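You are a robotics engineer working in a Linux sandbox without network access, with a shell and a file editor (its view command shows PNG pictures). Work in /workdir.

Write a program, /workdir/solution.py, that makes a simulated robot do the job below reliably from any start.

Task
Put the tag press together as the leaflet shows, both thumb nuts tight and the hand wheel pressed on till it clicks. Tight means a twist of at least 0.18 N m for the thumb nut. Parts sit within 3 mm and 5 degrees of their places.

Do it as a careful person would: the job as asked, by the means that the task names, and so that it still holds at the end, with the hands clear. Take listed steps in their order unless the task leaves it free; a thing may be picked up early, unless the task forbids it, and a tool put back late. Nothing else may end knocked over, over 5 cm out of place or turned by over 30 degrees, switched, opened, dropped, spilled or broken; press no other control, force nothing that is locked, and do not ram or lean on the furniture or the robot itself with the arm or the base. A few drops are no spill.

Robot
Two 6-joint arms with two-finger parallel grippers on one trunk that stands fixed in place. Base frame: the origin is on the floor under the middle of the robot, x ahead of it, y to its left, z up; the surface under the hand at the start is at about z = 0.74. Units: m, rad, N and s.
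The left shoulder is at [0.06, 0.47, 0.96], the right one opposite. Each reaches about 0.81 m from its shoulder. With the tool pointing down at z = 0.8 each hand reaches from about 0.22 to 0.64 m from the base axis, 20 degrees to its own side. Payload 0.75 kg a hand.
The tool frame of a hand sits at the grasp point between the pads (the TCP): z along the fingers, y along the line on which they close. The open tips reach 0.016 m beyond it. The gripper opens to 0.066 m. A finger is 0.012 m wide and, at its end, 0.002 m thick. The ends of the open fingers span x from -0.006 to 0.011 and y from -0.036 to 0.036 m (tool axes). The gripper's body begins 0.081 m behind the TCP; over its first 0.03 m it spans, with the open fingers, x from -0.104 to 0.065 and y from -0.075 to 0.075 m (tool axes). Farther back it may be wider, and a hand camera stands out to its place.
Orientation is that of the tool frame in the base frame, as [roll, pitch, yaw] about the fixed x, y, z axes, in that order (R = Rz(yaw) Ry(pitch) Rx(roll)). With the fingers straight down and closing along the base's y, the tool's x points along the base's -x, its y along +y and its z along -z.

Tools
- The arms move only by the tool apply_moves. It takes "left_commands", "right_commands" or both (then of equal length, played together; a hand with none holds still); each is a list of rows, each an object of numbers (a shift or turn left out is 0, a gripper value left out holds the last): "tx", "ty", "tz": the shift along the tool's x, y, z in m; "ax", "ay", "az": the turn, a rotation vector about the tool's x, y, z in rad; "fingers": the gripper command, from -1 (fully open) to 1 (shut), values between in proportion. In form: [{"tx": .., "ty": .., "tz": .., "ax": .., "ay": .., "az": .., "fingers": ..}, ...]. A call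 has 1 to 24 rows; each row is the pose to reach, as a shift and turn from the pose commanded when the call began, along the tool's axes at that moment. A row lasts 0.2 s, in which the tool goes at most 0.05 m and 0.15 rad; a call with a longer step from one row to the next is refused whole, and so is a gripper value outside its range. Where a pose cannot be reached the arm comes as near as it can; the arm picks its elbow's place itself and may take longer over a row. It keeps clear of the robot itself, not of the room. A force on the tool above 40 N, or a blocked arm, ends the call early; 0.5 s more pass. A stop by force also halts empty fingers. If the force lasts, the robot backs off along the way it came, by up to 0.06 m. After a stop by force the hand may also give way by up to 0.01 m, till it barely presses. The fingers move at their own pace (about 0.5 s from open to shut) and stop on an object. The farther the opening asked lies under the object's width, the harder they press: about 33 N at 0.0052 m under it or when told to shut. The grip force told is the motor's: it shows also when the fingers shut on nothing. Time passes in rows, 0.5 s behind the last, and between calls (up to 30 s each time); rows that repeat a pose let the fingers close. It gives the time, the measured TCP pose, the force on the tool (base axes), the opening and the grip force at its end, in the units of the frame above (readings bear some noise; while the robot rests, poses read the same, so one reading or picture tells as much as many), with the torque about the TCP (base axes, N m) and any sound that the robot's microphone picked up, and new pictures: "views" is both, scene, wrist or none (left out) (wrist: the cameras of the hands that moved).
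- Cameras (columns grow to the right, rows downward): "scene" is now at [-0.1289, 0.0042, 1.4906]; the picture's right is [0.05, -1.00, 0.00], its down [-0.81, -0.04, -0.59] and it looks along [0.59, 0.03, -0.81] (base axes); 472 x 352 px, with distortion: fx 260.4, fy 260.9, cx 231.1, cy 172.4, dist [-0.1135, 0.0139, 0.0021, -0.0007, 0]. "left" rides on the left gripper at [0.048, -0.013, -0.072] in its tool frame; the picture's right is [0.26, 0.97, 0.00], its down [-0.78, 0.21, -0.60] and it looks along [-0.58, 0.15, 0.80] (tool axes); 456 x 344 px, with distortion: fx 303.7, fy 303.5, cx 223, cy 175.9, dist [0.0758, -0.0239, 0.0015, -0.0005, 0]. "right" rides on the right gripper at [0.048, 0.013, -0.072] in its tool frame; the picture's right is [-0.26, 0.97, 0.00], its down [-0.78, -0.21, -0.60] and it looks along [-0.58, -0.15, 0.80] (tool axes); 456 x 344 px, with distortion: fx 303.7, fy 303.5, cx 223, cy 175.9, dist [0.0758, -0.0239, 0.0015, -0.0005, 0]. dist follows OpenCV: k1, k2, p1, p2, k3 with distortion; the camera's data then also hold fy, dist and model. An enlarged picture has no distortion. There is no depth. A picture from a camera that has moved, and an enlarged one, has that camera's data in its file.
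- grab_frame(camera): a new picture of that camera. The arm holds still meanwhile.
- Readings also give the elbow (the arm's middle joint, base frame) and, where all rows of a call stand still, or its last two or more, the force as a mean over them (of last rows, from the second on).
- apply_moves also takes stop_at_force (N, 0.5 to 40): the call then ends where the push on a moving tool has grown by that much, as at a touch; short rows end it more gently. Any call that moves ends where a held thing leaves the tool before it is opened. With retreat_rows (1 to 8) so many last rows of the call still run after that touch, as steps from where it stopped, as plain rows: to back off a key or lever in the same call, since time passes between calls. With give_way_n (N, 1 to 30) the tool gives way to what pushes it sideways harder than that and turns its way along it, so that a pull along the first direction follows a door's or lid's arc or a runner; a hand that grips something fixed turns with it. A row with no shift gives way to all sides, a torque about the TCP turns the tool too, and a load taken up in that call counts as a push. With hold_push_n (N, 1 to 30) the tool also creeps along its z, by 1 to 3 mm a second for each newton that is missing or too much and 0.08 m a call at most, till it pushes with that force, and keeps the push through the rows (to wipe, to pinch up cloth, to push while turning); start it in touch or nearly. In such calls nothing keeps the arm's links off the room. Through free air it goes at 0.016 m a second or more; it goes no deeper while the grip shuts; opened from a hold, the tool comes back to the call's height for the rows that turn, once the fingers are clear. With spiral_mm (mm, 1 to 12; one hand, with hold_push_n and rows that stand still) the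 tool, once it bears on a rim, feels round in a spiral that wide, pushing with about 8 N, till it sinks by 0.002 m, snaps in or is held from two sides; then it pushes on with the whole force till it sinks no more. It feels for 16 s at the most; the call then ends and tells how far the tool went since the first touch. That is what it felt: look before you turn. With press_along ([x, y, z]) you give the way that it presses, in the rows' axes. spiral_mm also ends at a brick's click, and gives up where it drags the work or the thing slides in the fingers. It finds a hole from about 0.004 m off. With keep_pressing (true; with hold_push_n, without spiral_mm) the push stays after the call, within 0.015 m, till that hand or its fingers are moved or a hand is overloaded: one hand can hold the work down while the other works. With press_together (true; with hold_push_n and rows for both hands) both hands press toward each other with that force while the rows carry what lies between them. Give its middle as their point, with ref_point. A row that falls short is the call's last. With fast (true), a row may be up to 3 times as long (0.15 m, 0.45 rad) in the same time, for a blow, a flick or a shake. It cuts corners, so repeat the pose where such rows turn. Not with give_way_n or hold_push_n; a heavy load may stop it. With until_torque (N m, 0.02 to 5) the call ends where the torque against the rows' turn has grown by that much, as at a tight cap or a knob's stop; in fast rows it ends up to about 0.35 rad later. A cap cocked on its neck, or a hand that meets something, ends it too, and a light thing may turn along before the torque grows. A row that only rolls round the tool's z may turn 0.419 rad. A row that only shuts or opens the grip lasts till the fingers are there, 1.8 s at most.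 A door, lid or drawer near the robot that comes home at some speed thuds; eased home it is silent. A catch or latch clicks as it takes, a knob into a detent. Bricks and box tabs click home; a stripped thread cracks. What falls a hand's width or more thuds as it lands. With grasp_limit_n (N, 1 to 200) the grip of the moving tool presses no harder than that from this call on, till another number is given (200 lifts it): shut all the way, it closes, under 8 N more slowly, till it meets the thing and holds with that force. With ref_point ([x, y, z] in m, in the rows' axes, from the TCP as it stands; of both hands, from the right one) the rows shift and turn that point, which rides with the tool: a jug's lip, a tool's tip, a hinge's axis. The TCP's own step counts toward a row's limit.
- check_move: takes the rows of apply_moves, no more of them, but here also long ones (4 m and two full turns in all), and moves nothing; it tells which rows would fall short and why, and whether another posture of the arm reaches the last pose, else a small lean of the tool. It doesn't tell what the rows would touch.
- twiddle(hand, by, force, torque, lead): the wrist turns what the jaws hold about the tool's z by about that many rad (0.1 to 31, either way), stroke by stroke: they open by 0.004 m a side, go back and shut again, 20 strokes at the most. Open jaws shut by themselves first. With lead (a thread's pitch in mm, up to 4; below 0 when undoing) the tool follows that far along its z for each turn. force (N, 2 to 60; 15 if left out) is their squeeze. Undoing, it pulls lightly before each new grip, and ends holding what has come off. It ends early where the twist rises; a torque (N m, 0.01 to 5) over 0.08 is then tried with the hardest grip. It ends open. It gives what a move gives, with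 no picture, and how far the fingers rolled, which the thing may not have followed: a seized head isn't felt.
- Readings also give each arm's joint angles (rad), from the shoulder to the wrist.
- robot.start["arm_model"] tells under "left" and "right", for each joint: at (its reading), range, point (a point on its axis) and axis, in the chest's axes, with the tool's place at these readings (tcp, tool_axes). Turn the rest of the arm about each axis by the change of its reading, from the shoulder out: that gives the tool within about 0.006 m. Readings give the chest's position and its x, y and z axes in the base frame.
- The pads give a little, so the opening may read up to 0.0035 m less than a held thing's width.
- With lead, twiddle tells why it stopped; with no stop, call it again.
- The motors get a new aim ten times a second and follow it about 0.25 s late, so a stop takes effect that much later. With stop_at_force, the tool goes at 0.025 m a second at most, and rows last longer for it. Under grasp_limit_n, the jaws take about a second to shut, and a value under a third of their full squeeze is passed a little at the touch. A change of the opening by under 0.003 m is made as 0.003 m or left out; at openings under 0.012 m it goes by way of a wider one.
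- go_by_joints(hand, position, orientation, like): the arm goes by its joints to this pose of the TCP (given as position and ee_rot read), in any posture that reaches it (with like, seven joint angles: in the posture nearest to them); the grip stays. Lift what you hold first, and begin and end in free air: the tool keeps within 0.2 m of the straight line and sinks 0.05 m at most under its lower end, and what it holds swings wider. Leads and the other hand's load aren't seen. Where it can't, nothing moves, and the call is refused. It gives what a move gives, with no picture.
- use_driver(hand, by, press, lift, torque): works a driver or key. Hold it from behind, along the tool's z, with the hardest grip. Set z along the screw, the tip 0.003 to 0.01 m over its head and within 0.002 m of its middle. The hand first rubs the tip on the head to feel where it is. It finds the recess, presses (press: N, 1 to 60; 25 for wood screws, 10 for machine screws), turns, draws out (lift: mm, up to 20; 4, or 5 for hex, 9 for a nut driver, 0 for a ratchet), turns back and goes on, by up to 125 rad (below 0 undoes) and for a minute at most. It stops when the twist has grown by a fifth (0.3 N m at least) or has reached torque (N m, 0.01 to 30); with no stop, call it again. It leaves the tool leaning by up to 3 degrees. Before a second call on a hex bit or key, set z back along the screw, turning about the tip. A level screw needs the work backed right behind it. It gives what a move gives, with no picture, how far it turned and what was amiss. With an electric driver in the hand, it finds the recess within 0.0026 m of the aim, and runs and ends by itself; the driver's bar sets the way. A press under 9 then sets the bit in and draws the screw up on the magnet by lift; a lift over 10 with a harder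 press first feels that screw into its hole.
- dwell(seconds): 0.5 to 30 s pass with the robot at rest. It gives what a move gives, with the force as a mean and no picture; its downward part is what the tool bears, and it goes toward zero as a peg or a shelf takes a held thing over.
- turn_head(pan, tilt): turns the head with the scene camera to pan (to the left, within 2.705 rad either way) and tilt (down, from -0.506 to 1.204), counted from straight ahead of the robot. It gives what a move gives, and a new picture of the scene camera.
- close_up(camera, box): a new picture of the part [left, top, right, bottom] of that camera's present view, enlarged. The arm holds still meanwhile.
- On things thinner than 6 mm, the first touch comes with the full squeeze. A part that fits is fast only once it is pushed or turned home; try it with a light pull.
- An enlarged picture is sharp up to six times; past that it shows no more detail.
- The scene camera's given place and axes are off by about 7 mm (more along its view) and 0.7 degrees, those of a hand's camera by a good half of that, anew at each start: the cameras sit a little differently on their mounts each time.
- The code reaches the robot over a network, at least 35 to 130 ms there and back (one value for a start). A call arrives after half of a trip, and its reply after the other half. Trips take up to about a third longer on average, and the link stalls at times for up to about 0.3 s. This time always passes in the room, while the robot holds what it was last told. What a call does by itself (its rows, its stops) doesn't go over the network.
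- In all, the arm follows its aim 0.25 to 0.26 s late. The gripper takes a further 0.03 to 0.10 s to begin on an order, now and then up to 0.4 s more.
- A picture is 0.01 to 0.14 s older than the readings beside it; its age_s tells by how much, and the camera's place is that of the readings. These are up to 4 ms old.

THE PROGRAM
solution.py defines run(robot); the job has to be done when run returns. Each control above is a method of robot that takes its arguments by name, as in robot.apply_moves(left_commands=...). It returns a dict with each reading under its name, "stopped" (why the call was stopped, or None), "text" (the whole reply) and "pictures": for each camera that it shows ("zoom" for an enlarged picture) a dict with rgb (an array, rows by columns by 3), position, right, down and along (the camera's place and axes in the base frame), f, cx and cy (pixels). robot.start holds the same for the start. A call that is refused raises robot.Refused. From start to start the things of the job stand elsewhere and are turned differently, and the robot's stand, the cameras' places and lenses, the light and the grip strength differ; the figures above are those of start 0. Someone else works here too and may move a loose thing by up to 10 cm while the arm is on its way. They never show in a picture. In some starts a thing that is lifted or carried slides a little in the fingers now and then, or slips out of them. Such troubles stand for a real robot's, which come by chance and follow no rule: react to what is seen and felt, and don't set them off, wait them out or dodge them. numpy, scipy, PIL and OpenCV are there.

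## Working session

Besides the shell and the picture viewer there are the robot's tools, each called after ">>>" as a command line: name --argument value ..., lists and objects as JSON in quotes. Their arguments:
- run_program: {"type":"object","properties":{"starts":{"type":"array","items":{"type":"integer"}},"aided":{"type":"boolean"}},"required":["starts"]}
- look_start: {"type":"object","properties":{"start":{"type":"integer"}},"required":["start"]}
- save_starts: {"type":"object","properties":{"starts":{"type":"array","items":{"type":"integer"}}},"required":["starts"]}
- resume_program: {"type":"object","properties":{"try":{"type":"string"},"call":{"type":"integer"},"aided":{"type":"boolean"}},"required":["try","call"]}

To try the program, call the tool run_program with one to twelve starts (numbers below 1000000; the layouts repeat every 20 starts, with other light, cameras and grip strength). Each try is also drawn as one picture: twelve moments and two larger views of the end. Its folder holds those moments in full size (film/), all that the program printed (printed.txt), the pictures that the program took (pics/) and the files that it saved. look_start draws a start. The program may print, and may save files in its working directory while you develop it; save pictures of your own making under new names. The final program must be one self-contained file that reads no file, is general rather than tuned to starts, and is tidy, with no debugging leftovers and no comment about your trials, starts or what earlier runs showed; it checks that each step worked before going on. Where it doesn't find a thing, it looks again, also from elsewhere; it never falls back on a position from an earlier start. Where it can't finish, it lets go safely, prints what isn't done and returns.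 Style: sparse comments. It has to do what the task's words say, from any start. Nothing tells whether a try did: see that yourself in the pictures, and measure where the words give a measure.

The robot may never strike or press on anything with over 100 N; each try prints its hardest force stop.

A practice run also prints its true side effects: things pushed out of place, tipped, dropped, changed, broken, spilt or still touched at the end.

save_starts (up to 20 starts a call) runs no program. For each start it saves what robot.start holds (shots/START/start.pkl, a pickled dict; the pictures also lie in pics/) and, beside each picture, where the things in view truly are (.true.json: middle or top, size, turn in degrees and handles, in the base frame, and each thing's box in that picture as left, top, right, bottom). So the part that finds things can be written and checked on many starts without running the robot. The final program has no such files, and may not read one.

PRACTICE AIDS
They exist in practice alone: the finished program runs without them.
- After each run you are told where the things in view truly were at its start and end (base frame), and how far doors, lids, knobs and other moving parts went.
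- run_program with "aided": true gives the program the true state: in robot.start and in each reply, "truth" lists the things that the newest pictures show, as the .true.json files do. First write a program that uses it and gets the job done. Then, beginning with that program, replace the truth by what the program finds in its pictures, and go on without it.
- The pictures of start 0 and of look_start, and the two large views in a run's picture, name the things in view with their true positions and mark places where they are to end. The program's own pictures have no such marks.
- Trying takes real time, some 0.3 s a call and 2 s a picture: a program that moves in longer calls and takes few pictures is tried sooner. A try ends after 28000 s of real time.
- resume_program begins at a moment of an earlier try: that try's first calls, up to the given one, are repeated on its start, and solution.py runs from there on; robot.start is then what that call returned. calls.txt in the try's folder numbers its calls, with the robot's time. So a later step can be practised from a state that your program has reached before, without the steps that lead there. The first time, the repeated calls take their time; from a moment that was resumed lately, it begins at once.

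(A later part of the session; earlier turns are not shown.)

```bash
cd /workdir && cat src/f_arm.py src/g_scene.py
```

```text
# ---------------------------------------------------------------- the arms

class Trouble(Exception):
    """A step went wrong in a way that another try may mend."""


class Slipped(Trouble):
    """A held part has left the fingers."""


class Arm:
    """One arm. Poses are true ones in the frame's axes; joint angles are those of the readings."""
    # joint offsets, base, camera mount, sag of shoulder, elbow and wrist
    UNCERTAIN = np.r_[np.array([1, 1, 1, 2, 2, 3]) * DEG, 10, 10, 10, np.array([0.4, 0.4, 0.8]) * DEG,
                      5, 5, 5, np.full(3, 0.5 * DEG), np.full(4, 0.5 * DEG)]
    # how far the joints hang below their command, and how far friction holds them back either way
    SAG = np.array([0, 0.5, 0.3, 0, 0, 0]) * DEG
    PLAY = np.array([[-0.24, -0.8, -0.4, -0.04, -0.12, -0.28], [0.24, 0.42, 0.28, 0.04, 0.12, 0.28]]) * DEG
    STIFFNESS = np.array([72, 140, 133, 36, 36, 18])
    TRUNK, TRUNK_RADIUS = np.array([-35, 0, -230]), 184

    def __init__(self, robot, name):
        start = robot.start
        self.robot, self.name = robot, name
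        self.side = 1 if name == 'left' else -1
        chest = pose(1000 * np.array(start['chest position']), np.array(start['chest axes']).T)
        self.chain = Chain(start['arm_model'][name], chest)
        self.read(start)
        self.aim, self.play_range, self.fingers = self.q, self.PLAY.copy(), -1.0
        self.lens = View(start['pictures'][name])
        self.told_mount = inv(self.reading) @ self.lens.told
        self.mount, self.origin, self.nudge = self.told_mount, np.eye(4), np.eye(4)
        self.errors, self.sightings = np.zeros(len(self.UNCERTAIN)), []
        self.held = self.grip = self.in_hand = None
        self._hands, self.busy, self.heard = {}, False, ''
        self.home = self.chain.inverse(pose((270, 420 * self.side, 1000), DOWN))[0]

    def read(self, reply):
        get = lambda key: np.array(reply[f'{self.name}_{key}'], float)
        self.reading = pose(1000 * get('position'), Rotation.from_euler('xyz', get('ee_rot')).as_matrix())
        q, joints = self.chain.inverse(self.reading)[0], get('joint angles')[Chain.JOINTS]
        self.q = q if np.abs(q - joints).max() < 0.02 else joints
        self.width, self.moment, self.reply = 1000 * float(get('width')), get('moment'), reply
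        self.force = get('mean force' if f'{self.name}_mean force' in reply else 'ft_force')

    # calibration

    def bent(self, q, errors):
        _, points, axes = self.chain.frames(q)
        lever = np.cross(points[5] - points, -EZ)
        sag = (lever * axes).sum(1)[1:5] / [500, 300, 100, 100]
        return errors[:6] + np.r_[0, errors[18:] * sag, 0]

    def base(self, errors):
        return pose(self.chain.shoulder) @ screw(errors[6:12]) @ pose(-self.chain.shoulder)

    def model(self, q, errors):
        """The camera's pose in the robot's base frame."""
        return self.base(errors) @ self.chain.forward(q + self.bent(q, errors)) @ self.told_mount @ screw(errors[12:18])

    def camera(self, q=None):
        return self.origin @ self.nudge @ self.model(self.q if q is None else q, self.errors)

    def tool(self, q=None):
        return self.camera(q) @ inv(self.mount)

    def rough_joints(self, T):
        """Joint angles for one tool pose or many, sag left out, and the reach left over."""
        e = self.errors
        q, spare = self.chain.inverse(inv(self.origin @ self.nudge @ self.base(e)) @ T @ self.mount
                                      @ inv(self.told_mount @ screw(e[12:18])))
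        q = q - e[:6]
        return q, np.minimum(spare, 2.5 * (self.chain.limits[1, 1] - q[..., 1]) / DEG)

    def joints(self, T):
        q = self.rough_joints(T)[0]
        return q + self.errors[:6] - self.bent(q + self.errors[:6] - self.bent(q, self.errors), self.errors)

    def strain(self, T, give=0):
        """How awkward it is to hold the tool so, or up to give mm nearer: 0 is easy, infinite is out of reach."""
        q, spare = self.rough_joints(T)
        spare = spare + give
        room = np.minimum(q - self.chain.limits[:, 0], self.chain.limits[:, 1] - q)[..., [0, 3, 4, 5]].min(-1) / DEG
        bend, roll = q[..., 4] / DEG, np.abs(q[..., 3]) / DEG
        margins = np.array([(spare - 4) / 30, (room - 6) / 20, (bend - 12) / 25, (self.trunk_gap(T) + give) / 30])
        return np.where((margins > 0).all(0) & (roll < 125), 3 * (np.maximum(1 - margins, 0) ** 2).sum(0), np.inf)

    def trunk_gap(self, T):
        """How far the hand stays from the space round the robot's own trunk."""
        rows = (inv(self.origin @ pose(self.chain.shoulder + self.TRUNK)) @ T)[..., [0, 2], :]
        beyond = np.maximum(rows[..., :3] @ self.hand(FULL_OPENING)[1].points.T + rows[..., 3:], 0)
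        return np.linalg.norm(beyond, axis=-2).min(-1) - self.TRUNK_RADIUS

    def within_reach(self, T):
        """The pose, drawn toward the shoulder if it lies too far out."""
        for _ in range(12):
            spare = self.rough_joints(T)[1]
            if spare > 3:
                break
            inward = apply(self.origin, self.chain.shoulder) - apply(T, self.chain.wrist)
            T = pose(unit(inward * [1, 1, 0]) * (4 - spare) / 2) @ T
        return T

    def calibrate(self, camera, info):
        """Takes in the camera's measured pose; info is in the camera's axes."""
        camera, floor = inv(self.origin) @ camera, np.linalg.inv(spread(0.25, 0.12))
        weight = np.linalg.cholesky(np.linalg.inv(np.linalg.inv(info + spread(30, 10)) + floor)).T
        self.sightings = [s for s in self.sightings if np.abs(s[0] - self.q).max() > 3 * DEG][-15:]
        self.sightings.append((self.q, inv(camera), weight))

        def misfit(x):
            return np.concatenate([w @ twist(back @ self.model(q, x * self.UNCERTAIN))
                                   for q, back, w in self.sightings] + [x])

        x = self.errors / self.UNCERTAIN
        for _ in range(2 if len(self.sightings) < 4 else 1):
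            r = misfit(x)
            J = np.array([misfit(x + d) - r for d in 1e-3 * np.eye(len(x))]).T / 1e-3
            x = x - np.linalg.lstsq(J, r, rcond=None)[0]
        self.errors = x * self.UNCERTAIN
        model = self.model(self.q, self.errors)
        rest = np.linalg.solve(info + spread(0.4, 0.15), info @ twist(inv(model) @ camera))
        self.nudge = model @ screw(rest) @ inv(model)

    def hand(self, width=None):
        """The fingers' shape, the palm's shape, and points on both."""
        width = round(self.width if width is None else width)
        if width not in self._hands:
            fingers, palm = finger_solids(width), palm_solids(self.told_mount[:3, 3])
            self._hands[width] = (Shape(fingers), Shape(palm), surface_points(fingers, 4), surface_points(palm, 10))
        return self._hands[width]

    def bulk(self):
        """Points on the hand and on what it holds, in the tool's axes."""
        held = [apply(self.in_hand, self.held.kind.points)] if self.held else []
        return np.vstack([self.hand()[2][::3], self.hand()[3]] + held)

    # moving

    def tension(self):
        """How far the motors' aims lead the joints, going by the force that they report."""
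        _, points, axes = self.chain.frames(self.q)
        torque = np.r_[np.cross(axes[:3], points[4] - points[:3]) @ self.force / 1000, axes[3:] @ self.moment]
        return -torque / self.STIFFNESS * [1, 1, 1, 0.3, 1, 1]

    def play(self, aims, free=False, **options):
        """Sends joint aims, one row each, and lets the arm settle. Returns why the call was stopped, if it was."""
        aims, start = list(aims) + [aims[-1]] * 2, self.aim
        for end in range((len(aims) - 1) % 24 + 1, len(aims) + 1, 24):
            back, rows = inv(self.chain.forward(self.aim - self.SAG)), []
            for aim in aims[max(end - 24, 0):end]:
                x = twist(back @ self.chain.forward(aim - self.SAG)) * [0.001, 0.001, 0.001, 1, 1, 1]
                rows.append(dict(zip(('tx', 'ty', 'tz', 'ax', 'ay', 'az', 'fingers'), map(float, [*x, self.fingers]))))
            self.read(self.robot.apply_moves(**{f'{self.name}_commands': rows}, **options))
            self.heard += ''.join(line for line in self.reply['text'].splitlines() if line.startswith('heard'))
            if said(self): note('  said', self.name, said(self))  #dev
            self.aim = aims[end - 1]
            if self.reply['stopped']:
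                self.aim = self.q + self.tension()
                return self.reply['stopped']
        trust = min(0.4 + 2 * np.abs(self.aim - start)[:5].max(), 1) * np.repeat([1, free], 3)
        self.aim = self.aim + trust * (self.q + self.tension() - self.aim)
        return None

    def rows_along(self, aims, pace):
        """Fills in aims on the way, at most pace mm a row. A pace over 50 makes fast rows."""
        rows, last, most = [], self.aim, np.array([46, 0.142]) * (3 if pace > 50 else 1)
        for aim in aims:
            x = twist(inv(self.chain.forward(last)) @ self.chain.forward(aim))
            n = int(max(np.linalg.norm(x[:3]) / pace, np.abs(aim - last).max() / (0.03 + pace / 300))) + 1
            while True:
                part = [last + (aim - last) * k / n for k in range(n + 1)]
                T = [self.chain.forward(q - self.SAG) for q in part]
                steps = np.array([twist(inv(a) @ b) for a, b in zip(T, T[1:])]).reshape(n, 2, 3)
                if (np.linalg.norm(steps, axis=2) < most).all():
                    break
                n += 1
            rows += part[1:]
            last = aim
        return rows

    def wind_up(self, force, point):
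        """How far the aims must lead the joints for a point in the hand to push with this force."""
        T, points, axes = self.chain.frames(self.q)
        return np.cross(axes, apply(T, point) - points) @ (force @ self.origin[:3, :3]) / 1000 / self.STIFFNESS

    def aims_for(self, path, force=None):
        """Aims for a path of joint angles, each joint led by what its friction and the force take."""
        lead, last, aims = np.clip(self.aim - self.q, *self.play_range), self.q, []
        load = 0 if force is None else self.wind_up(force, self.in_hand[:3, 3] if self.held else PAD)
        for q in path:
            moves = np.abs(q - last) > 0.08 * DEG
            lead, last = np.where(moves, np.where(q < last, *self.play_range), lead), np.where(moves, q, last)
            aims.append(q + lead + load)
        return aims

    def line(self, A, B, step=12.0):
        """Joint angles along the straight way from tool pose A to B."""
        x = twist(inv(A) @ B)
        n = int(max(np.linalg.norm(x[:3]) / step, np.linalg.norm(x[3:]) / 0.08)) + 1
        return [self.joints(self.within_reach(A @ screw(x * (k + 1) / n))) for k in range(n)]

    def run(self, path, pace, force=None):
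        """Follows a path of joint angles. Without a force it lies in free air, and teaches the joints' friction."""
        last = path[-1] - ([self.q] + path)[-2]
        stopped = self.play(self.rows_along(self.aims_for(path, force), pace), force is None, fast=pace > 50)
        if self.has_lost_hold():
            raise Slipped(f'the {self.held.kind.name} slipped out of the fingers')
        if stopped:
            raise Trouble(f'the {self.name} arm was stopped: {stopped}')
        if force is None:
            felt = np.clip(self.tension(), 2 * self.PLAY[0], 2 * self.PLAY[1])
            self.play_range += 0.2 * (np.outer(SIDES, last) > 0.5 * DEG) * (felt - self.play_range)

    def has_lost_hold(self):
        return self.held is not None and self.width < self.grip.width - 8

    def push_more(self, force):
        return self.play(self.rows_along([self.aim + self.wind_up(force, PAD)], 3))

    def move(self, T, pace=13.0, force=None):
        self.run(self.line(self.tool(), T), pace, force)

    def ease(self):
        """Stops pushing."""
        self.play(self.rows_along([self.q + self.play_range.mean(0)], 10))

    def set_opening(self, width):
        self.fingers = float(np.clip(1 - 2 * width / FULL_OPENING, -1, 1))

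    def open_to(self, width):
        self.set_opening(width)
        self.play([self.aim])

    def look(self):
        return View(self.robot.grab_frame(camera=self.name)['pictures'][self.name])


# ---------------------------------------------------------------- finding things with the scene camera

class Scene:
    """Where everything is. The frame's axes serve as the world's: the board's top is at height 0."""
    NEAR = (-20, 0), (-20, 200), (-20, -220)
    FAR = (-230, 230), (-230, -230), (0, 480), (0, -480)

    def __init__(self, robot):
        self.robot, self.parts, self.stands, self.mistaken = robot, [], [], []
        self.wide = self.camera = self.board_tone = None
        self.press, self.board = FRAME, WORLD

    def things(self, *skip):
        return [(FRAME, WORLD)] + [(p.kind.shape, p.T) for p in self.parts if p not in skip]

    def seated(self):
        return [p for p in self.parts if p.seat is not None]

    def loose(self):
        """The parts that don't belong to the landmark."""
        return [(p.kind.shape, p.T) for p in self.parts if p.seat is None or p.kind in (NUT, WHEEL)]

    def spare(self, kind):
        return [p for p in self.parts if p.kind is kind and p.seat is None]

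    def update_press(self):
        """The frame and the parts in it, as one landmark."""
        inside = [s.moved(p.T) for p in self.seated() if p.kind not in (NUT, WHEEL) for s in p.kind.shape.solids]
        self.press = Shape(FRAME.solids + inside, pitch=2.5)

    def beyond_board(self, P):
        """How far points lie outside the board's edges, along x and along y."""
        return np.abs(P[..., :2] - apply(self.board, (*BOARD_MIDDLE, 0))[:2]) - BOARD_HALF

    def support(self, xy):
        """The height of the top that a thing would lie on there."""
        column = np.c_[np.tile(xy[:2], (112, 1)), np.arange(112) + 0.5]
        solid = self.press.holds(column)
        if solid.any():
            return column[solid, 2].max() + 0.5
        return 0.0 if self.beyond_board(xy).max() < 0 else -BOARD_THICKNESS

    def close_up(self, pixel, zoom):
        size = np.array([self.wide.w, self.wide.h])
        half = size / zoom / 2
        middle = np.clip(pixel, half, size - half)
        box = [int(v) for v in np.r_[middle - half, middle + half]]
        return View(self.robot.close_up(camera='scene', box=box)['pictures']['zoom'])

    def close_up_of(self, point, zoom=4):
        return self.close_up(self.wide.project(apply(inv(self.camera), point)), zoom)

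    def find_frame(self):
        """Places the scene camera by the frame. Returns the pose of the robot's base."""
        for pan, tilt in ((0, 0.95), (0.5, 0.9), (-0.5, 0.9), (0, 0.7)):
            self.wide = wide = View(self.robot.turn_head(pan=pan, tilt=tilt)['pictures']['scene'])
            tone = wide.tone - np.median(wide.tone, (0, 1))
            pink = cv2.blur(((tone[..., 1] > 0.3) & (tone[..., 2] < 0)).astype(np.float32), (21, 21))
            for row, col in peaks(pink, 3, 21):
                view = self.close_up(np.array([col, row]), 4)
                middle = on_level(wide, wide.told, (col, row), TABLE_HEIGHT + 40)
                guesses = [pose((*middle[:2], TABLE_HEIGHT + BOARD_THICKNESS), rot(EZ * yaw * DEG))
                           for yaw in range(-40, 41, 5)]
                fit = search((view, view.told, []), FRAME, guesses, 40, spread((30, 30, 8), (0.8, 0.8, 10)))[0]
                snap('frame', view, view.told, [(FRAME, fit.T)], f'{fit.score:.2f}')  #dev
                if fit.score > 0.43:
                    level = pose((*fit.T[:2, 3], TABLE_HEIGHT + BOARD_THICKNESS), rot(EZ * yaw_of(fit.T)))
                    self.camera = inv(fit.T) @ view.told
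                    bare = view.cover(BOARD, inv(self.camera)) & ~view.cover(FRAME, inv(self.camera))
                    self.board_tone = np.median(view.tone[bare], 0)
                    return inv(level)
        raise Trouble('the press frame was not found')

    def foreground(self, shot):
        """The colours as against the board's, and the pixels that show nothing known."""
        view, cam, hiding = shot
        back, rim = inv(cam), np.ones((7, 7), np.uint8)
        grown = lambda shape, T: cv2.dilate(view.cover(shape, back @ T).astype(np.uint8), rim) > 0
        board, known = view.cover(BOARD, back @ self.board), np.zeros((view.h, view.w), bool)
        for shape, T, _ in hiding:
            known |= grown(shape, T)
        bare = board & ~known & ~grown(FRAME, WORLD)
        tone = view.tone - (np.median(view.tone[bare], 0) if hiding and bare.any() else self.board_tone)
        table = np.median(tone[~board & ~known], 0) if (~board & ~known).any() else np.zeros(3)
        known |= grown(BOARD, self.board) & (np.linalg.norm(tone / (0.3, 0.06, 0.06), axis=2) < 1)
        known |= (cv2.erode(board.astype(np.uint8), rim) == 0) & (np.linalg.norm((tone - table) / (0.17, 0.07, 0.07), axis=2) < 1)
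        for shape, T, colour in [(FRAME, WORLD, PINK)] + [(p.kind.shape, p.T, p.kind.colour) for p in self.parts]:
            known |= grown(shape, T) & (likeness(tone, colour) > 0.02)
        return tone, ~known & view.cover(WORK_AREA, back @ self.board)

    def lying_poses(self, kind, view, cam, pixel, step):
        """The poses in which a part seen at this pixel may lie."""
        guesses = [pose(-kind.way * d) @ T for T in kind.seats for d in np.arange(0, kind.rims[0] + 8, 8)]
        guesses = [T for T in guesses if np.linalg.norm(on_level(view, cam, pixel, T[2, 3]) - T[:3, 3]) < kind.radius]
        for lie in kind.lies:
            turned = [turn(EZ, yaw) @ lie for yaw in kind.yaws(lie, step)]
            for level in LEVELS:
                spot = on_level(view, cam, pixel, level + lie[2, 3])
                if any(abs(self.support(spot[:2] + d) - level) < 2 for d in ((0, 0), (8, 8), (-8, 8), (8, -8), (-8, -8))):
                    guesses += [pose((*spot[:2], level or kind.lift)) @ T for T in turned]
            spot = on_level(view, cam, pixel, lie[2, 3] - 2)
            beyond = self.beyond_board(spot)
            for k in np.nonzero(beyond > -kind.radius)[0]:
                if lie is kind.lies[0] and beyond.max() < kind.radius < 40:
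                    axis = np.cross(EZ, np.eye(3)[k] * np.sign(spot[k]))
                    guesses += [pose(spot, rot(axis * tilt * DEG) @ T[:3, :3]) for T in turned for tilt in (20, 40)]
        return guesses

    def settled(self, kind, T, cam):
        """The pose, slid along the line of sight till the part no longer sinks into the board or the table."""
        for distance in range(20):
            U = pose(distance * unit((cam - T)[:3, 3])) @ T
            P = apply(inv(self.board) @ U, kind.points)
            if min(BOARD.depth(P).min(), P[:, 2].min() + BOARD_THICKNESS) > -1.2:
                return U
        return T

    @staticmethod
    def lying_flat(kind, T):
        """The pose laid flat on the nearest top, as a list that is empty if it is far from that."""
        flat, angle = kind.levelled(T)
        level = min(LEVELS + (kind.lift,), key=lambda z: abs(T[2, 3] - flat[2, 3] - z))
        return [raised(flat, level)] if angle < 7 * DEG and abs(T[2, 3] - flat[2, 3] - level) < 3.5 else []

    def candidates(self, kind, shot, tone, free):
        view, cam, hiding = shot
        match, back = likeness(tone, kind.colour), inv(cam)
        scale = view.f[0] / np.linalg.norm(on_level(view, cam, (view.w / 2, view.h / 2), 0) - cam[:3, 3])
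        size = int(min(kind.radius, 40) * 1.3 * scale) | 1
        near, far = (cv2.GaussianBlur((match * free).astype(np.float32), (0, 0), size / k) for k in (3, 1))
        blurred = near - 1.5 * far
        found = []
        for row, col in peaks(blurred, 4 + len(kind.seats), size):
            if blurred[row, col] < 0.05:
                break
            guesses = self.lying_poses(kind, view, cam, (col, row), 15 if kind.radius < 40 else 6)
            others = hiding + [(s, T, 0.5) for s, T in self.things()]
            for fit in search((view, cam, others), kind.shape, guesses or [WORLD], int(kind.radius / 2 + 6),
                              spread((15, 15, 1.5), (4, 4, 15)), keep=8):
                covered = view.cover(kind.shape, back @ fit.T)
                whole = view.inside(view.project(apply(back @ fit.T, kind.shape.points))).mean()
                around = (cv2.dilate(covered.astype(np.uint8), np.ones((13, 13), np.uint8)) > 0) & ~covered
                if covered.any():
                    fit.score *= whole * np.sqrt(min(1, (match * (0.3 + 0.7 * free))[covered].mean() / 0.55))
                    fit.score *= (1 - (match * free)[around].mean()) * (0.95 + 0.05 * fit.T[2, 2]) / FAINT.get(kind, 1)
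                    fit.T = self.settled(kind, fit.T, cam)
                    fit.score *= 0.7 ** sum(k is kind and np.linalg.norm(p - fit.T[:3, 3]) < 12 for k, p in self.mistaken)
                    found.append(fit)
        return found

    def recognise(self, shots, kinds):
        """Adds the missing parts of these kinds that the pictures show."""
        seen = [(shot, *self.foreground(shot)) for shot in shots]
        for kind in kinds:
            fits = [fit for args in seen for fit in self.candidates(kind, *args)] if self.missing(kind) else []
            for fit in sorted(fits, key=lambda f: -f.score):
                core = apply(fit.T, 0.8 * kind.points[::5])
                if any(s.holds(apply(inv(T), core)).mean() > 0.08 for s, T in self.things()):
                    continue
                note('survey', kind.name, fit.score, fit.count, tw(fit.T), 'taken' if fit.score > 0.3 and self.missing(kind) else '')  #dev
                if fit.score < 0.3 or not self.missing(kind):
                    break
                self.parts.append(Part(kind, fit.T))
                for (view, cam, _), _, free in seen:
                    free &= ~view.cover(kind.shape, inv(cam) @ fit.T)
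        for view, cam, _ in shots[-3:]: snap('survey', view, cam, self.things())  #dev

    def survey(self):
        """Looks with the scene camera for every part that is not yet in its seat."""
        shots = []
        for spots in (self.NEAR, self.FAR):
            shots += [(self.close_up_of((*spot, 20)), self.camera, []) for spot in spots]
            self.parts = self.seated()
            self.recognise(shots, (BED, BRIDGE, WHEEL, BLOCK, BLACK_ROLLER, NUT, BEARING, STEEL_ROLLER))
            if not any(self.missing(kind) for kind in KINDS):
                break
        self.stands = self.stands or [(p.kind.stand, pose((*p.T[:2, 3], 0), rot(EZ * yaw_of(p.T))))
                                      for p in self.parts if p.kind.stand]

    def missing(self, kind):
        return len(kind.seats) - sum(p.kind is kind for p in self.parts)
```

```bash
cd /workdir && cat src/h_bench.py src/i_plan.py
```

```text
# ---------------------------------------------------------------- moving among the things, and the hands' cameras

class Bench(Scene):
    ROUND = (90, 40), (-90, 40), (-60, 200), (70, 200), (0, 340), (-200, 120)

    def __init__(self, robot):
        super().__init__(robot)
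        self.arms, self.origin, self.tried = [Arm(robot, 'left'), Arm(robot, 'right')], None, []

    def set_origin(self, origin):
        self.origin = origin
        for arm in self.arms:
            arm.origin = origin

    def track_frame(self):
        """Takes note if the frame has slid."""
        view = self.close_up_of((0, 0, 40))
        shot = view, self.camera, [(s, T, 0.6) for s, T in self.loose()]
        on_board = spread((20, 20, 0.05), (0.02, 0.02, 4))
        fit = search(shot, self.press, [WORLD], 24, on_board, keep=2)[0]
        if fit.score < 0.42:
            far = search(shot, self.press, [turn(EZ, a * DEG) for a in range(-36, 37, 4)], 120, on_board, blur=3)[0]
            fit = far if far.score > fit.score + 0.05 else fit
        note('track', fit.score, fit.count, tw(fit.T))  #dev
        if fit.score > 0.36 and np.linalg.norm(twist(fit.T) * [1, 1, 0, 0, 0, 100]) > 0.8:
            self.shift_world(inv(pose((*fit.T[:2, 3], 0), rot(EZ * yaw_of(fit.T)))))

    def shift_world(self, back):
        self.camera, self.board = back @ self.camera, back @ self.board
        self.set_origin(back @ self.origin)
        self.stands = [(shape, back @ T) for shape, T in self.stands]
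        for part in self.parts:
            part.T = back @ part.T if part.seat is None else part.T

    def gap(self, P, *skip):
        """How near the points come to anything, up to 20 mm."""
        x, _, z = apply(inv(self.board), P).T
        gap = min(20, z.min() + BOARD_THICKNESS, (LEAFLET_FOOT + LEAFLET_LEAN * z - x).min() + 5)
        for shape, T in [(BOARD, self.board)] + self.stands + self.things(*skip):
            Q = apply(inv(T), P)
            near = ((Q > shape.low - gap) & (Q < shape.high + gap)).all(1)
            if near.any():
                gap = min(gap, shape.depth(Q[near]).min())
        return gap

    def hand_gaps(self, arm, T, width, part=None):
        """The room round the fingers, and round the rest of the hand, but for the part itself."""
        fingers, _, on_fingers, on_palm = arm.hand(width)
        corners = apply(inv(T), np.vstack([apply(U, shape.points) for shape, U in self.things(part)]))
        corners = corners[(np.abs(corners) < 85).all(1)]
        poke = fingers.depth(corners).min() if len(corners) else 20
        return min(poke, self.gap(apply(T, on_fingers), part)), self.gap(apply(T, on_palm), part)

    def misgiving(self, arm, tools):
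        """A cost for tool poses like those that were tried in vain for the present step."""
        return sum((3 * np.exp(-(((tools - T)[..., :3, :] / [0.3, 0.3, 0.3, 20]) ** 2).sum((-1, -2)))
                    for other, T in self.tried if other is arm), np.zeros(tools.shape[:-2]))

    def travel(self, arm, T):
        """Takes the tool to a pose in free air, over whatever is in the way."""
        for other in self.arms:
            if other is not arm and not other.busy:
                self.park(other)
        P, start, T = arm.bulk(), arm.tool(), arm.within_reach(T)
        ends = [(apply(U, P), self.gap(apply(U, P))) for U in (start, T)]
        for height in (0, 25, 50, 75, 100, 120, 140, 165, 200):
            A, B = (arm.within_reach(raised(U, max(0, height - Q[:, 2].min()))) for U, (Q, _) in zip((start, T), ends))
            a, b = arm.joints(A), arm.joints(B)
            n = int(np.abs(b - a) @ [600, 600, 450, 200, 200, 120] / 22) + 1
            across = [a + (b - a) * (k + 1) / n for k in range(n)]
            up, down = arm.line(start, A, 20), arm.line(B, T, 20)
            needs = [min(ends[0][1] - 1.5, 4)] * len(up) + [min(ends[1][1] - 1.5, 4)] * len(down)
            needs += [min(14, ends[0][1] - 1 + 8 * k + height / 10, ends[1][1] - 1 + height / 10 + 8 * (n - 1 - k))
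                      for k in range(n)]
            if all(self.gap(apply(arm.tool(q), P)) > need for q, need in zip(up + down + across, needs)):
                break
        note('travel', arm.name, tw(T), 'height', height)  #dev
        pace = 25 if arm.held else 40
        arm.run(up[-1:] + across[-1:] if len(up) < 3 else up + across[-1:], pace)
        if np.abs(offset(T, B)[:3]).max() > 1:
            arm.move(T, 20)

    def park(self, arm):
        if np.abs(arm.q - arm.home).max() > 5 * DEG:
            if self.origin is None:
                arm.run([arm.home], 40)
            else:
                arms, self.arms = self.arms, [arm]
                try:
                    self.travel(arm, arm.tool(arm.home))
                finally:
                    self.arms = arms

    def shot(self, arm, view, things):
        """A hand's picture, with the things that may hide what is sought in it."""
        tool = arm.tool()
        others = [(arm.hand()[0], tool, 1.5)] + [(s, T, 0.6) for s, T in things]
        if arm.held:
            others.append((arm.held.kind.shape, tool @ arm.in_hand, 1.0))
        return view, arm.camera(), others

    def sight(self, arm, view, least=110, wide=False):
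        """Corrects the arm's calibration by what its camera shows of the frame."""
        shot = self.shot(arm, view, self.loose())
        if len(arm.sightings) < 3:
            about = [shot[1] @ pose((0, 0, d)) @ turn(EZ, a * DEG) @ inv(shot[1]) for a in (-6, -3, 0, 3, 6) for d in (-12, 0, 12)]
            fit = search(shot, self.press, about, 60, spread(20, 5), keep=6)[0]
        else:
            fit = search(shot, self.press, [WORLD], 30 if wide else 16, spread(3, 1), keep=3 if wide else 2)[0]
        good = fit.count > least and fit.score > 0.42
        if fit.count > least: snap('sight', view, shot[1], [(self.press, fit.T, shot[2])], f'{fit.score:.2f} {fit.count} {tw(fit.T).round(1)}')  #dev
        if good:
            camera = inv(fit.T) @ shot[1]
            R, t = camera[:3, :3], camera[:3, 3]
            carry = np.block([[R, np.cross(np.eye(3), t) @ R], [0 * R, R]])
            arm.calibrate(camera, carry.T @ fit.info @ carry)
        return good

    def sight_near(self, arm, T):
        """Corrects the calibration from the nearest place to this pose where the frame shows past the held part."""
        P, best = arm.bulk(), (-np.inf, None)
        around = [(arm.hand()[0], inv(arm.mount), 1.5), (arm.held.kind.shape, inv(arm.mount) @ arm.in_hand, 1.0)]
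        steps = [(np.array([x, y, z]), a) for x in range(-75, 76, 25) for y in range(-75, 76, 25) for z in (5, 35) for a in (0, 22)]
        for far, shift, lean in sorted((2.5 * np.linalg.norm(s) + 3 * a, tuple(s), a) for s, a in steps):
            U = pose(shift) @ T @ turn(EY, lean * DEG)
            if 260 - far < best[0]:
                break
            if arm.strain(U) < 4 and self.gap(apply(U, P)) > 10:
                seen = min(len(arm.lens.outline(self.press, inv(U @ arm.mount), around)[0]), 260)
                if seen > 110 and seen - far > best[0]:
                    best = seen - far, U
        note('sight_near', best[0], best[1] is not None and tw(inv(T) @ best[1]))  #dev
        if best[1] is not None:
            self.travel(arm, best[1])
            self.sight(arm, arm.look(), wide=True)

    def stances(self, arm, point):
        """Easy tool poses, one for each turn of the hand, from which its camera looks at a point."""
        shoulder, stances = unit((apply(self.origin, arm.chain.shoulder) - point) * [1, 1, 0]), []
        for yaw in range(-180, 180, 20):
            options = []
            for tilt in range(0, 51, 10):
                R = rot(np.cross(EZ, shoulder) * tilt * DEG) @ rot(EZ * yaw * DEG) @ DOWN
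                T = pose(point, R) @ pose(-arm.mount[:3, 3] - 230 * arm.mount[:3, 2])
                T = raised(T, max(0, 150 - apply(T, arm.bulk())[:, 2].min()))
                if apply(T, arm.bulk())[:, 0].max() < 170:
                    options.append((arm.strain(T) + tilt / 100, tilt, T))
            if options and min(options)[0] < 2:
                stances.append(min(options)[2])
        return stances

    def calibrate(self, arm):
        """Looks at the frame from several sides, to learn where the hand and its camera truly are."""
        stances = sorted(self.stances(arm, (0, 0, 55)), key=lambda T: arm.joints(T)[5])
        chosen = np.linspace(0, len(stances) - 1, 5).round().astype(int) if stances else []
        views = []
        for k, index in enumerate(list(chosen) + list(range(1, len(stances), 3))):
            arm.set_opening((FULL_OPENING, 44, 24)[k % 3])
            self.travel(arm, stances[index])
            views.append((arm.look(), finger_tips(arm.width)))
            if self.sight(arm, views[-1][0]) and len(arm.sightings) >= 5:
                break
        if len(arm.sightings) < 3:
            arm.sightings = []
            raise Trouble(f'the {arm.name} hand could not see the frame')
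        arm.mount = pose(-self.find_fingers(arm, views)) @ arm.told_mount
        note('calibrated', arm.name, arm.errors[:6] / DEG, arm.errors[6:9], arm.errors[9:12] / DEG, arm.errors[12:15], arm.errors[15:] / DEG)  #dev

    @staticmethod
    def find_fingers(arm, views):
        """How far the fingertips lie from where the hand's camera expects them."""
        shots = [((view, arm.told_mount, []), tips) for view, tips in views]
        depths = [pose(d * arm.told_mount[:3, 2]) for d in range(-24, 25, 2)]
        guesses = [fit.T for shot, tips in shots for fit in search(shot, tips, depths, 40, spread(6, 0.05), keep=8)[:3]]
        trials = [[refine([shot], tips, T, spread(0.7, 0.05), reaches=(3, 2)) for shot, tips in shots] for T in guesses]
        best = max(trials, key=lambda fits: sum(fit.score for fit in fits))
        info = [fit.info[:3, :3] + 0.1 * np.eye(3) for fit in best]
        for fits in sorted(trials, key=lambda fits: -sum(fit.score for fit in fits))[:6]: note('tips', np.array([f.score for f in fits]), np.mean([f.T[:3, 3] for f in fits], 0), np.std([f.T[:3, 3] for f in fits], 0))  #dev
        for (shot, tips), fit in zip(shots, best): snap('tips', shot[0], shot[1], [(tips, fit.T)], f'{fit.score:.2f}')  #dev
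        return np.linalg.solve(sum(info), sum(w @ fit.T[:3, 3] for w, fit in zip(info, best)))

    def look_round(self, kind):
        """Searches for a part with the scene camera, then from above with the hands' cameras."""
        for arm in self.arms:
            self.park(arm)
        self.survey()
        for x, y in self.ROUND:
            for arm in self.arms:
                stances = [] if self.spare(kind) else self.stances(arm, (x, y * arm.side, 0))
                if stances:
                    if not arm.sightings:
                        self.calibrate(arm)
                    self.travel(arm, min(stances, key=lambda T: (T @ arm.mount)[2, 2]))
                    view = arm.look()
                    self.sight(arm, view, 240)
                    self.recognise([self.shot(arm, view, [])], [kind])

    def locate(self, arm, part, known=False):
        """Finds a loose part exactly, in a picture from the hand."""
        kind, view = part.kind, arm.look()
        record('locate', self, view, arm, part, known)  #dev
        self.sight(arm, view, 240)
        shot, cam = self.shot(arm, view, self.things(part)), arm.camera()
        pixel = view.project(apply(inv(cam), part.T[:3, 3]))
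        prior = spread((12, 12, 3), (5, 5, 12))
        fit = search(shot, kind.shape, [part.T], 36, prior, blur=3)[0]
        guesses = [] if known else self.lying_poses(kind, view, cam, pixel, 15 if kind.radius < 40 else 5)
        if guesses:
            other = search(shot, kind.shape, guesses, 36, prior, keep=10, blur=3)[0]
            other.T = kind.nearest(other.T, part.T)
            alike = np.linalg.norm(offset(other.T, part.T)[3:]) < 60 * DEG
            note('  locate', fit.score, fit.count, 'other', other.score, other.count, alike)  #dev
            fit = other if other.score > fit.score + (0 if alike else 0.1) else fit
        if flat := self.lying_flat(kind, fit.T) + self.lying_flat(kind, part.T):
            lying = search(shot, kind.shape, flat, 24, spread((5, 5, 0.8), (0.5, 0.5, 5)))[0]
            note('  lying', lying.score, fit.score, dg(offset(lying.T, fit.T)))  #dev
            fit = lying if lying.score > 0.85 * fit.score else fit
        if kind is BLOCK and not known:
            ways = [refine([shot], kind.shape, fit.T @ U, spread(0.5, 0.5), reaches=(2, 2)) for U in (UPRIGHT, UPSIDE_DOWN)]
            note('  ways', [(round(w.score, 3), round(w.T[2, 2], 1)) for w in ways])  #dev
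            fit = max(ways, key=lambda way: way.score + 0.025 * way.T[2, 2])
        snap('locate', view, cam, [(kind.shape, fit.T, shot[2])], f'{fit.score:.2f} {fit.count} {(offset(fit.T, part.T) * [1, 1, 1, 57, 57, 57]).round(1)}')  #dev
        if fit.score < 0.33 * FAINT.get(kind, 1) or fit.count < 40:
            self.mistaken.append((kind, part.T[:3, 3]))
            raise Trouble(f'the {kind.name} is not where it was seen')
        part.T = self.settled(kind, fit.T, cam)

    def check_hold(self, arm, view):
        """Measures how the held part sits in the fingers. Returns how far it had moved there."""
        kind, before = arm.held.kind, arm.in_hand
        record('hold', self, view, arm)  #dev
        shot = view, arm.mount, [(arm.hand()[0], WORLD, 1.2)]
        kept = refine([shot], kind.shape, before, spread((1.2, 0.5, 1.2), (0.8, 2, 0.8)))
        turned = [pose(PAD) @ turn(EY, a * DEG) @ pose(-PAD) @ before for a in range(-24, 25, 4)]
        slid = search(shot, kind.shape, turned, 30, spread((6, 0.7, 6), (1, 5, 1)), keep=5)[0]
        fit = slid if slid.score * slid.count > 1.15 * kept.score * kept.count and slid.score > 0.35 else kept
        snap('hold', view, arm.mount, [(kind.shape, fit.T, shot[2])], f'{kept.score:.2f} {slid.score:.2f} {fit.count} {(offset(fit.T, before) * [1, 1, 1, 57, 57, 57]).round(1)}')  #dev
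        if fit.score > 0.25:
            arm.in_hand = fit.T
        return np.linalg.norm(apply(arm.in_hand, kind.points) - apply(before, kind.points), axis=1).max()


# ---------------------------------------------------------------- choosing hands and grips

def viewing(tool, T):
    """One tool pose or many, drawn back and aside till the camera has a part at T in full view."""
    seen = np.einsum('...ji,...j->...i', tool[..., :3, :3], T[:3, 3] - tool[..., :3, 3])
    view = tool.copy()
    view[..., :3, 3] += tool[..., :3, 0] * (np.clip(seen[..., :1], -25, 25) + 22) - 55 * tool[..., :3, 2]
    return view


def opening(width, T):
    """How wide the fingers open round a part at T: there is less room inside the frame."""
    return min(width + (6 if (np.abs(T[:2, 3]) < (40, 55)).all() else 11), FULL_OPENING)


class Stop:
    """A pose that a part may be taken from or brought to, with the cost of each hand, grip and twin there."""

    def __init__(self, bench, part, T, role, tools=None, arms=None, slack=0.0):
        self.bench, self.part, self.T, self.role, self.arms = bench, part, T, role, arms or bench.arms
        self.slack = slack
        kind = part.kind
        self.tools = T @ (kind.tools if tools is None else tools)
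        self.cost = np.full((len(self.arms),) + self.tools.shape[:2], np.inf)
        self.checked = np.zeros(self.cost.shape, bool)
        for a, arm in enumerate(self.arms):
            lowest = (self.tools[..., 2, :3] @ arm.hand(30)[1].points.T).min(-1) + self.tools[..., 2, 3]
            tilt = np.arccos(np.clip(self.tools[..., :3, 2] @ (kind.way if role == 'seat' else -EZ), -1, 1)) / DEG
            use = (lowest > -3) & (tilt < 66) & (role != 'seat' or kind.way[1] * arm.side <= 0)
            if use.any():
                gives = (0, 0, 0, 0) if role == 'seat' else (0, 3, 20)
                strain = np.max([arm.strain(U, give) for U, give in zip(self.way(self.tools[use]), gives)], 0)
                above = unit((self.tools[use] @ arm.mount - T)[:, :3, 3] - 40 * self.tools[use][:, :3, 2])[:, 2]
                grazing = np.maximum(0.6 - above, 0) * (role != 'seat')
                self.cost[a][use] = strain + (tilt[use] / 60) ** 2 + 25 * grazing ** 2 + bench.misgiving(arm, self.tools[use])

    def way(self, H):
        """The tool poses that go with gripping there."""
        kind = self.part.kind
        if self.role != 'seat':
            return [H, raised(H, 20), viewing(H, self.T)]
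        return [pose(-kind.way * d) @ H for d in np.linspace(0, kind.rims[0] + 12, 4)]

    def check(self, a, g, t, width):
        """Adds what the hand would come near to the cost. Returns whether that was known already."""
        if self.checked[a, g, t]:
            return True
        self.checked[a, g, t] = True
        arm, H, seated = self.arms[a], self.tools[g, t], self.role == 'seat'
        own = self.part.kind.shape.depth(apply(inv(self.T) @ H, arm.hand(width)[3])).min()
        fingers, palm = 20, own + 1
        for k, U in enumerate(self.way(H)):
            if not seated and k == 2:
                f, p = np.subtract(self.bench.hand_gaps(arm, arm.within_reach(U), FULL_OPENING, self.part), (6, 4))
                blocked = min(f, p) < 0
            else:
                f, p = np.min([self.bench.hand_gaps(arm, U, w, self.part) for w in (width, opening(width, self.T))], 0)
                blocked = min(f + 0.8, p - 1, palm - 1) < -self.slack
            if blocked:
                self.cost[a, g, t] = np.inf
                return False
            fingers, palm = min(fingers, f), min(palm, p)
        self.gaps = fingers, palm  #dev
        self.cost[a, g, t] += (5 * max(1 - fingers / 5, 0) ** 2 + 8 * max(0.4 - fingers, 0)
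                               + 3 * max(1 - palm / 14, 0) ** 2 + 3 * max(3.5 - palm, 0))
        return False


def free_spots(bench, part, lies):
    """Poses in which the part could be put down on the board."""
    kind, found = part.kind, []
    for x in (-122, -70, -15, 40):
        for y in range(-200, 201, 40):
            for lie in lies:
                for yaw in kind.yaws(lie, 30):
                    T = pose((x, y, 0)) @ turn(EZ, yaw) @ lie
                    P = apply(T, kind.points[::3]) * [1, 1, 0.2] + [0, 0, 12]
                    if bench.beyond_board(P).max() < -4 and bench.gap(P, part) > 11:
                        found.append(T)
    return found


def best_route(start, between, goals):
    """The cheapest chain of moves from start to a goal, each as (from, to, arm, grip), and its cost."""
    grips = start.part.kind.grips
    extra = np.array([g.cost for g in grips]) + 2.5
    stops = [start] + between + goals
    costs = np.array([s.cost.min(-1) for s in stops])
    while True:
        reached, trail, best = np.r_[0, np.full(len(stops) - 1, np.inf)], [], (np.inf, 0, 0)
        for hop in range(4 if between else 1):
            reached[1 + len(between):] = np.inf
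            taken = (reached[:, None, None] + costs + extra).reshape(len(stops), -1)
            brought = taken.min(0) + costs.reshape(len(stops), -1)
            trail.append((brought.argmin(1), taken.argmin(0)))
            reached = np.r_[np.inf, brought.min(1)[1:]]
            goal = 1 + len(between) + reached[1 + len(between):].argmin()
            best = min(best, (reached[goal], hop, goal))
        total, hop, to = best
        if not np.isfinite(total):
            return [], total
        route, known = [], True
        for hold, source in trail[hop::-1]:
            a, g = divmod(hold[to], len(grips))
            for k in (to, source[hold[to]]):
                known &= stops[k].check(a, g, stops[k].cost[a, g].argmin(), grips[g].width)
                costs[k, a, g] = stops[k].cost[a, g].min()
            route.insert(0, (stops[source[hold[to]]], stops[to], a, g))
            to = source[hold[to]]
        if known:
            return route, total


class Move:
    """One part to be carried by one hand to a seat or to a spot on the way."""

    def __init__(self, route, cost):
        start, self.to, a, g = route[0]
        self.part, self.arm, self.cost, self.hops = start.part, start.arms[a], cost, len(route)
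        self.grip, self.tool = self.part.kind.grips[g], start.tools[g, start.cost[a, g].argmin()]


class Planner:
    """Plans for one part; what lies round its seats and spots is worked out once."""

    def __init__(self, bench, part):
        self.bench, self.part, self.between = bench, part, None
        taken = [p.seat for p in bench.seated() if p.kind is part.kind]
        self.goals = [Stop(bench, part, T, 'seat') for k, T in enumerate(part.kind.seats) if k not in taken]

    def plan(self, stay=None):
        """Without a hand that has looked at the part, and had better stay, its place counts as roughly known."""
        part, kind = self.part, self.part.kind
        start = Stop(self.bench, part, part.T, 'start', slack=0.7 if stay else 6)
        if stay:
            q = stay.rough_joints(viewing(start.tools, part.T))[0]
            start.cost += 1.0
            start.cost[self.bench.arms.index(stay)] -= np.exp(-np.abs(q - stay.q).max(-1) / (12 * DEG))
        route, cost = best_route(start, [], self.goals)
        if cost > 7.5:
            if self.between is None:
                flat, _ = kind.levelled(part.T)
                lies = kind.lies[:1] if abs(flat[2, 3] - kind.lies[0][2, 3]) < 0.1 and flat[2, 2] > 0 else kind.lies[:3]
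                self.between = [Stop(self.bench, part, T, 'spot') for T in free_spots(self.bench, part, lies)]
            route, cost = best_route(start, self.between, self.goals)
        return Move(route, cost) if route else None


def best_sweep(bench, stud):
    """The longest easy stroke on a nut at this place: the hand, its grip, the nut's pose to begin with, the angle."""
    best = -np.inf, None
    turned = np.array([pose(stud) @ turn(EZ, -a * DEG) for a in range(0, 720, 10)])
    for arm in bench.arms:
        for tilt in range(-55, 56, 5):
            grip = Grip((0, 0, NUT_GRIP), FLATS, rot(FLATS * tilt * DEG) @ -EZ, 27).T
            tools = turned @ grip
            strain = np.maximum(arm.strain(tools), arm.strain(raised(tools, 10)))
            for k in np.nonzero(strain[:36] < 6)[0]:
                if bench.gap(apply(raised(tools[k], NUT_HOME - stud[2]), arm.hand(NUT_OPENING)[3])) < 10:
                    strain[k::36] = np.inf
            doubt = bench.misgiving(arm, tools)
            smooth = np.abs(np.diff(arm.rough_joints(tools)[0], axis=0)).max(1) < 30 * DEG
            for first in range(36):
                for last in range(first + 6, first + 34, 3):
                    if not smooth[first:last].all() or strain[first:last + 1].max() > 6:
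                        break
                    merit = np.log(last - first) - abs(tilt) / 60 - (strain[first:last + 1].max() + doubt[first]) / 8
                    if merit > best[0]:
                        best = merit, (arm, grip, turned[first], (last - first) * 10 * DEG)
    if best[1] is None:
        raise Trouble('no hand can turn the thumb nut')
    return best[1]
```

```bash
cd /workdir && cat src/j_steps.py
```

```text
# ---------------------------------------------------------------- taking parts up and putting them down

def carried(arm, goal, shift):
    """The tool pose that has the held part at its goal, but for a shift."""
    return pose(shift) @ goal @ inv(arm.in_hand)


def astray(arm, goal, q=None):
    """Where the held part is, counted from its goal."""
    return (arm.tool(q) @ arm.in_hand - goal)[:3, 3]


def likely_opening(misses, scale):
    """The sideways shift most likely to go in, after the part was held up at these."""
    steps = np.arange(-5, 5.1, 0.25)
    grid = np.stack(np.meshgrid(steps, steps), -1) * scale
    odds = sum(w * np.exp(-(grid ** 2).sum(-1) / (2 * s * s)) for w, s in ((1, 0.9), (0.06, 2.3)))
    for miss in misses:
        odds *= 1 - 0.7 * np.exp(-(((grid - miss * scale) ** 2).sum(-1) / 1.2) ** 2)
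    return grid.reshape(-1, 2)[cv2.GaussianBlur(odds, (0, 0), 3).argmax()]


class Handling(Bench):
    def fetch(self, kind):
        """Picks up a loose part of this kind. Returns the move that it was taken for, or None if it was seated."""
        if not self.spare(kind):
            self.look_round(kind)
        planners = [Planner(self, p) for p in self.spare(kind)]
        options = [(move.cost, k, move) for k, move in enumerate(p.plan() for p in planners) if move]
        if not options:
            raise Trouble(f'no {kind.name} is in sight and in reach')
        _, k, move = min(options)
        for looks in range(4):
            arm, part = move.arm, move.part
            note('PLAN', kind.name, arm.name, move.cost, move.hops, move.to.role, tw(move.to.T)[:3], 'grip', tw(move.grip.T), 'tool', tw(move.tool))  #dev
            if not arm.sightings:
                self.calibrate(arm)
            arm.set_opening(FULL_OPENING)
            self.travel(arm, viewing(move.tool, part.T))
            self.track_frame()
            self.locate(arm, part)
            if kind is not WHEEL and self.take_as_seated(part):
                return None
            move = planners[k].plan(stay=arm)
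            if not move:
                break
            change = np.abs(arm.joints(viewing(move.tool, part.T)) - arm.q).max()
            if move.arm is arm and (change < 20 * DEG or looks):
                self.grasp(move)
                return move
        raise Trouble(f'no grip was found for the {kind.name}')

    def grasp(self, move):
        arm, part, grip = move.arm, move.part, move.grip
        on_part, wide = inv(part.T) @ move.tool, opening(grip.width, part.T)
        self.tried.append((arm, move.tool))
        self.travel(arm, backed(move.tool, 28))
        self.locate(arm, part, known=True)
        tool = part.T @ on_part
        if np.linalg.norm(tool[:3, 3] - move.tool[:3, 3]) > 6:
            raise Trouble(f'the {part.kind.name} has moved')
        arm.open_to(wide)
        for backs in ((18, 9, 0), (9, 0), (9, 0)):
            for back in backs:
                arm.move(raised(backed(tool, back), 0.7), 5)
            miss = twist(inv(tool) @ arm.tool())
            note('  approach', dg(miss), arm.force)  #dev
            if (np.abs(miss[:3] + 0.7 * EZ) < (2.2, 3, 1.7)).all():
                break
        if np.linalg.norm(miss[:3]) > 7:
            raise Trouble(f'the {arm.name} hand did not get to the {part.kind.name}')
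        arm.open_to(0)
        note('GRASP', part.kind.name, 'miss', dg(miss), 'after', tw(inv(tool) @ arm.tool()), 'width', arm.width, grip.width, arm.reply[f'{arm.name}_grip_force'])  #dev
        if not -5.5 < arm.width - grip.width < 2.5:
            arm.open_to(wide)
            arm.move(backed(tool, 40))
            raise Trouble(f'the fingers missed the {part.kind.name}')
        self.parts.remove(part)
        arm.held, arm.grip = part, grip
        arm.in_hand = inv(on_part @ screw(twist(inv(tool) @ arm.tool()) * [1, 0, 1, 0, 1, 0]))
        out = -part.kind.way if np.linalg.norm((part.T - part.kind.seats[0])[:3, 3]) < 20 else EZ
        arm.move(pose(22 * out) @ tool, 7)
        self.check_hold(arm, arm.look())

    def watch(self, arm):
        """Measures anew how the held part and the frame lie before the hand."""
        view = arm.look()
        moved = self.check_hold(arm, view)
        self.sight(arm, view)
        return moved

    def best_turn(self, arm, T, role):
        """The pose, turned to suit the way that the held part sits in the fingers, or None if no turn does."""
        twins = arm.held.kind.twins
        stop = Stop(self, arm.held, T, role, (twins @ inv(arm.in_hand))[None], [arm], slack=2.0)
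        cost = stop.cost[0, 0]
        while np.isfinite(cost.min()) and not stop.check(0, 0, cost.argmin(), arm.grip.width):
            pass
        return T @ twins[cost.argmin()] if np.isfinite(cost.min()) else None

    def let_go(self, arm, T):
        part = arm.held
        arm.ease()
        arm.held, part.T = None, T
        self.parts.append(part)
        arm.open_to(opening(arm.grip.width, T))

    def feed(self, arm, goal, way, rims, shift=0):
        """Takes the held part along its way, past one rim after the other. Returns the joints where it was held up."""
        for rim in rims + [0]:
            # a brass block has to lean its foot outward to pass the end of the steel roller
            out = np.sign(goal[1, 3]) if arm.held.kind is BLOCK and rims and rim < 15 else 0
            aim = nudged(goal, np.r_[0.6 * out * EY, 1.5 * DEG * out * EX])
            for mark in (rim + 4.5, max(rim - 4.5, -2.5)):
                while (short := -astray(arm, goal) @ way) > max(mark + 2.7, 0.2):
                    step, stuck = mark if short < mark + 16 else short - 12, []
                    for force in (None, 3 * way + 4 * out * EY):
                        arm.move(carried(arm, aim, shift - way * step), 4, force)
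                        note('    feed', step, force is not None, dg(offset(arm.tool() @ arm.in_hand, goal)), arm.force)  #dev
                        if -astray(arm, goal) @ way < step + 2.7 + (step > mark):
                            break
                        stuck.append(arm.q)
                    else:
                        return stuck
        return [arm.q]

    def put_down(self, arm, T):
        self.travel(arm, carried(arm, T, 20 * EZ))
        self.watch(arm)
        self.feed(arm, T, -EZ, [])
        self.let_go(arm, T)
        arm.move(backed(arm.tool(), 30), 7)

    def set_aside(self, arm):
        """Puts the held part down on the nearest free spot that suits it."""
        part, now = arm.held, arm.tool() @ arm.in_hand
        self.check_hold(arm, arm.look())
        for lie in part.kind.lies:
            for T in sorted(free_spots(self, part, [lie]), key=lambda T: np.linalg.norm((T - now)[:3, 3])):
                if (T := self.best_turn(arm, T, 'spot')) is not None:
                    return self.put_down(arm, T)
        spot = pose((-122, 60 * arm.side, 0), now[:3, :3])
        self.put_down(arm, raised(spot, -apply(spot @ inv(arm.in_hand), arm.bulk())[:, 2].min()))

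    def take_as_seated(self, part):
        """Marks the part as seated if it lies in a seat."""
        kind, taken = part.kind, [p.seat for p in self.seated() if p.kind is part.kind]
        for k, seat in enumerate(kind.seats):
            seat = kind.nearest(seat, part.T)
            shift, angle = np.split(offset(part.T, seat), 2)
            angle -= (angle @ seat[:3, :3] @ kind.axis) * (seat[:3, :3] @ kind.axis)
            if k not in taken and np.linalg.norm(shift) < 2.4 and np.linalg.norm(angle) < 4 * DEG:
                part.seat, part.T = k, pose(shift * EX * (kind is BED)) @ seat
                self.update_press()
        return part.seat is not None
```

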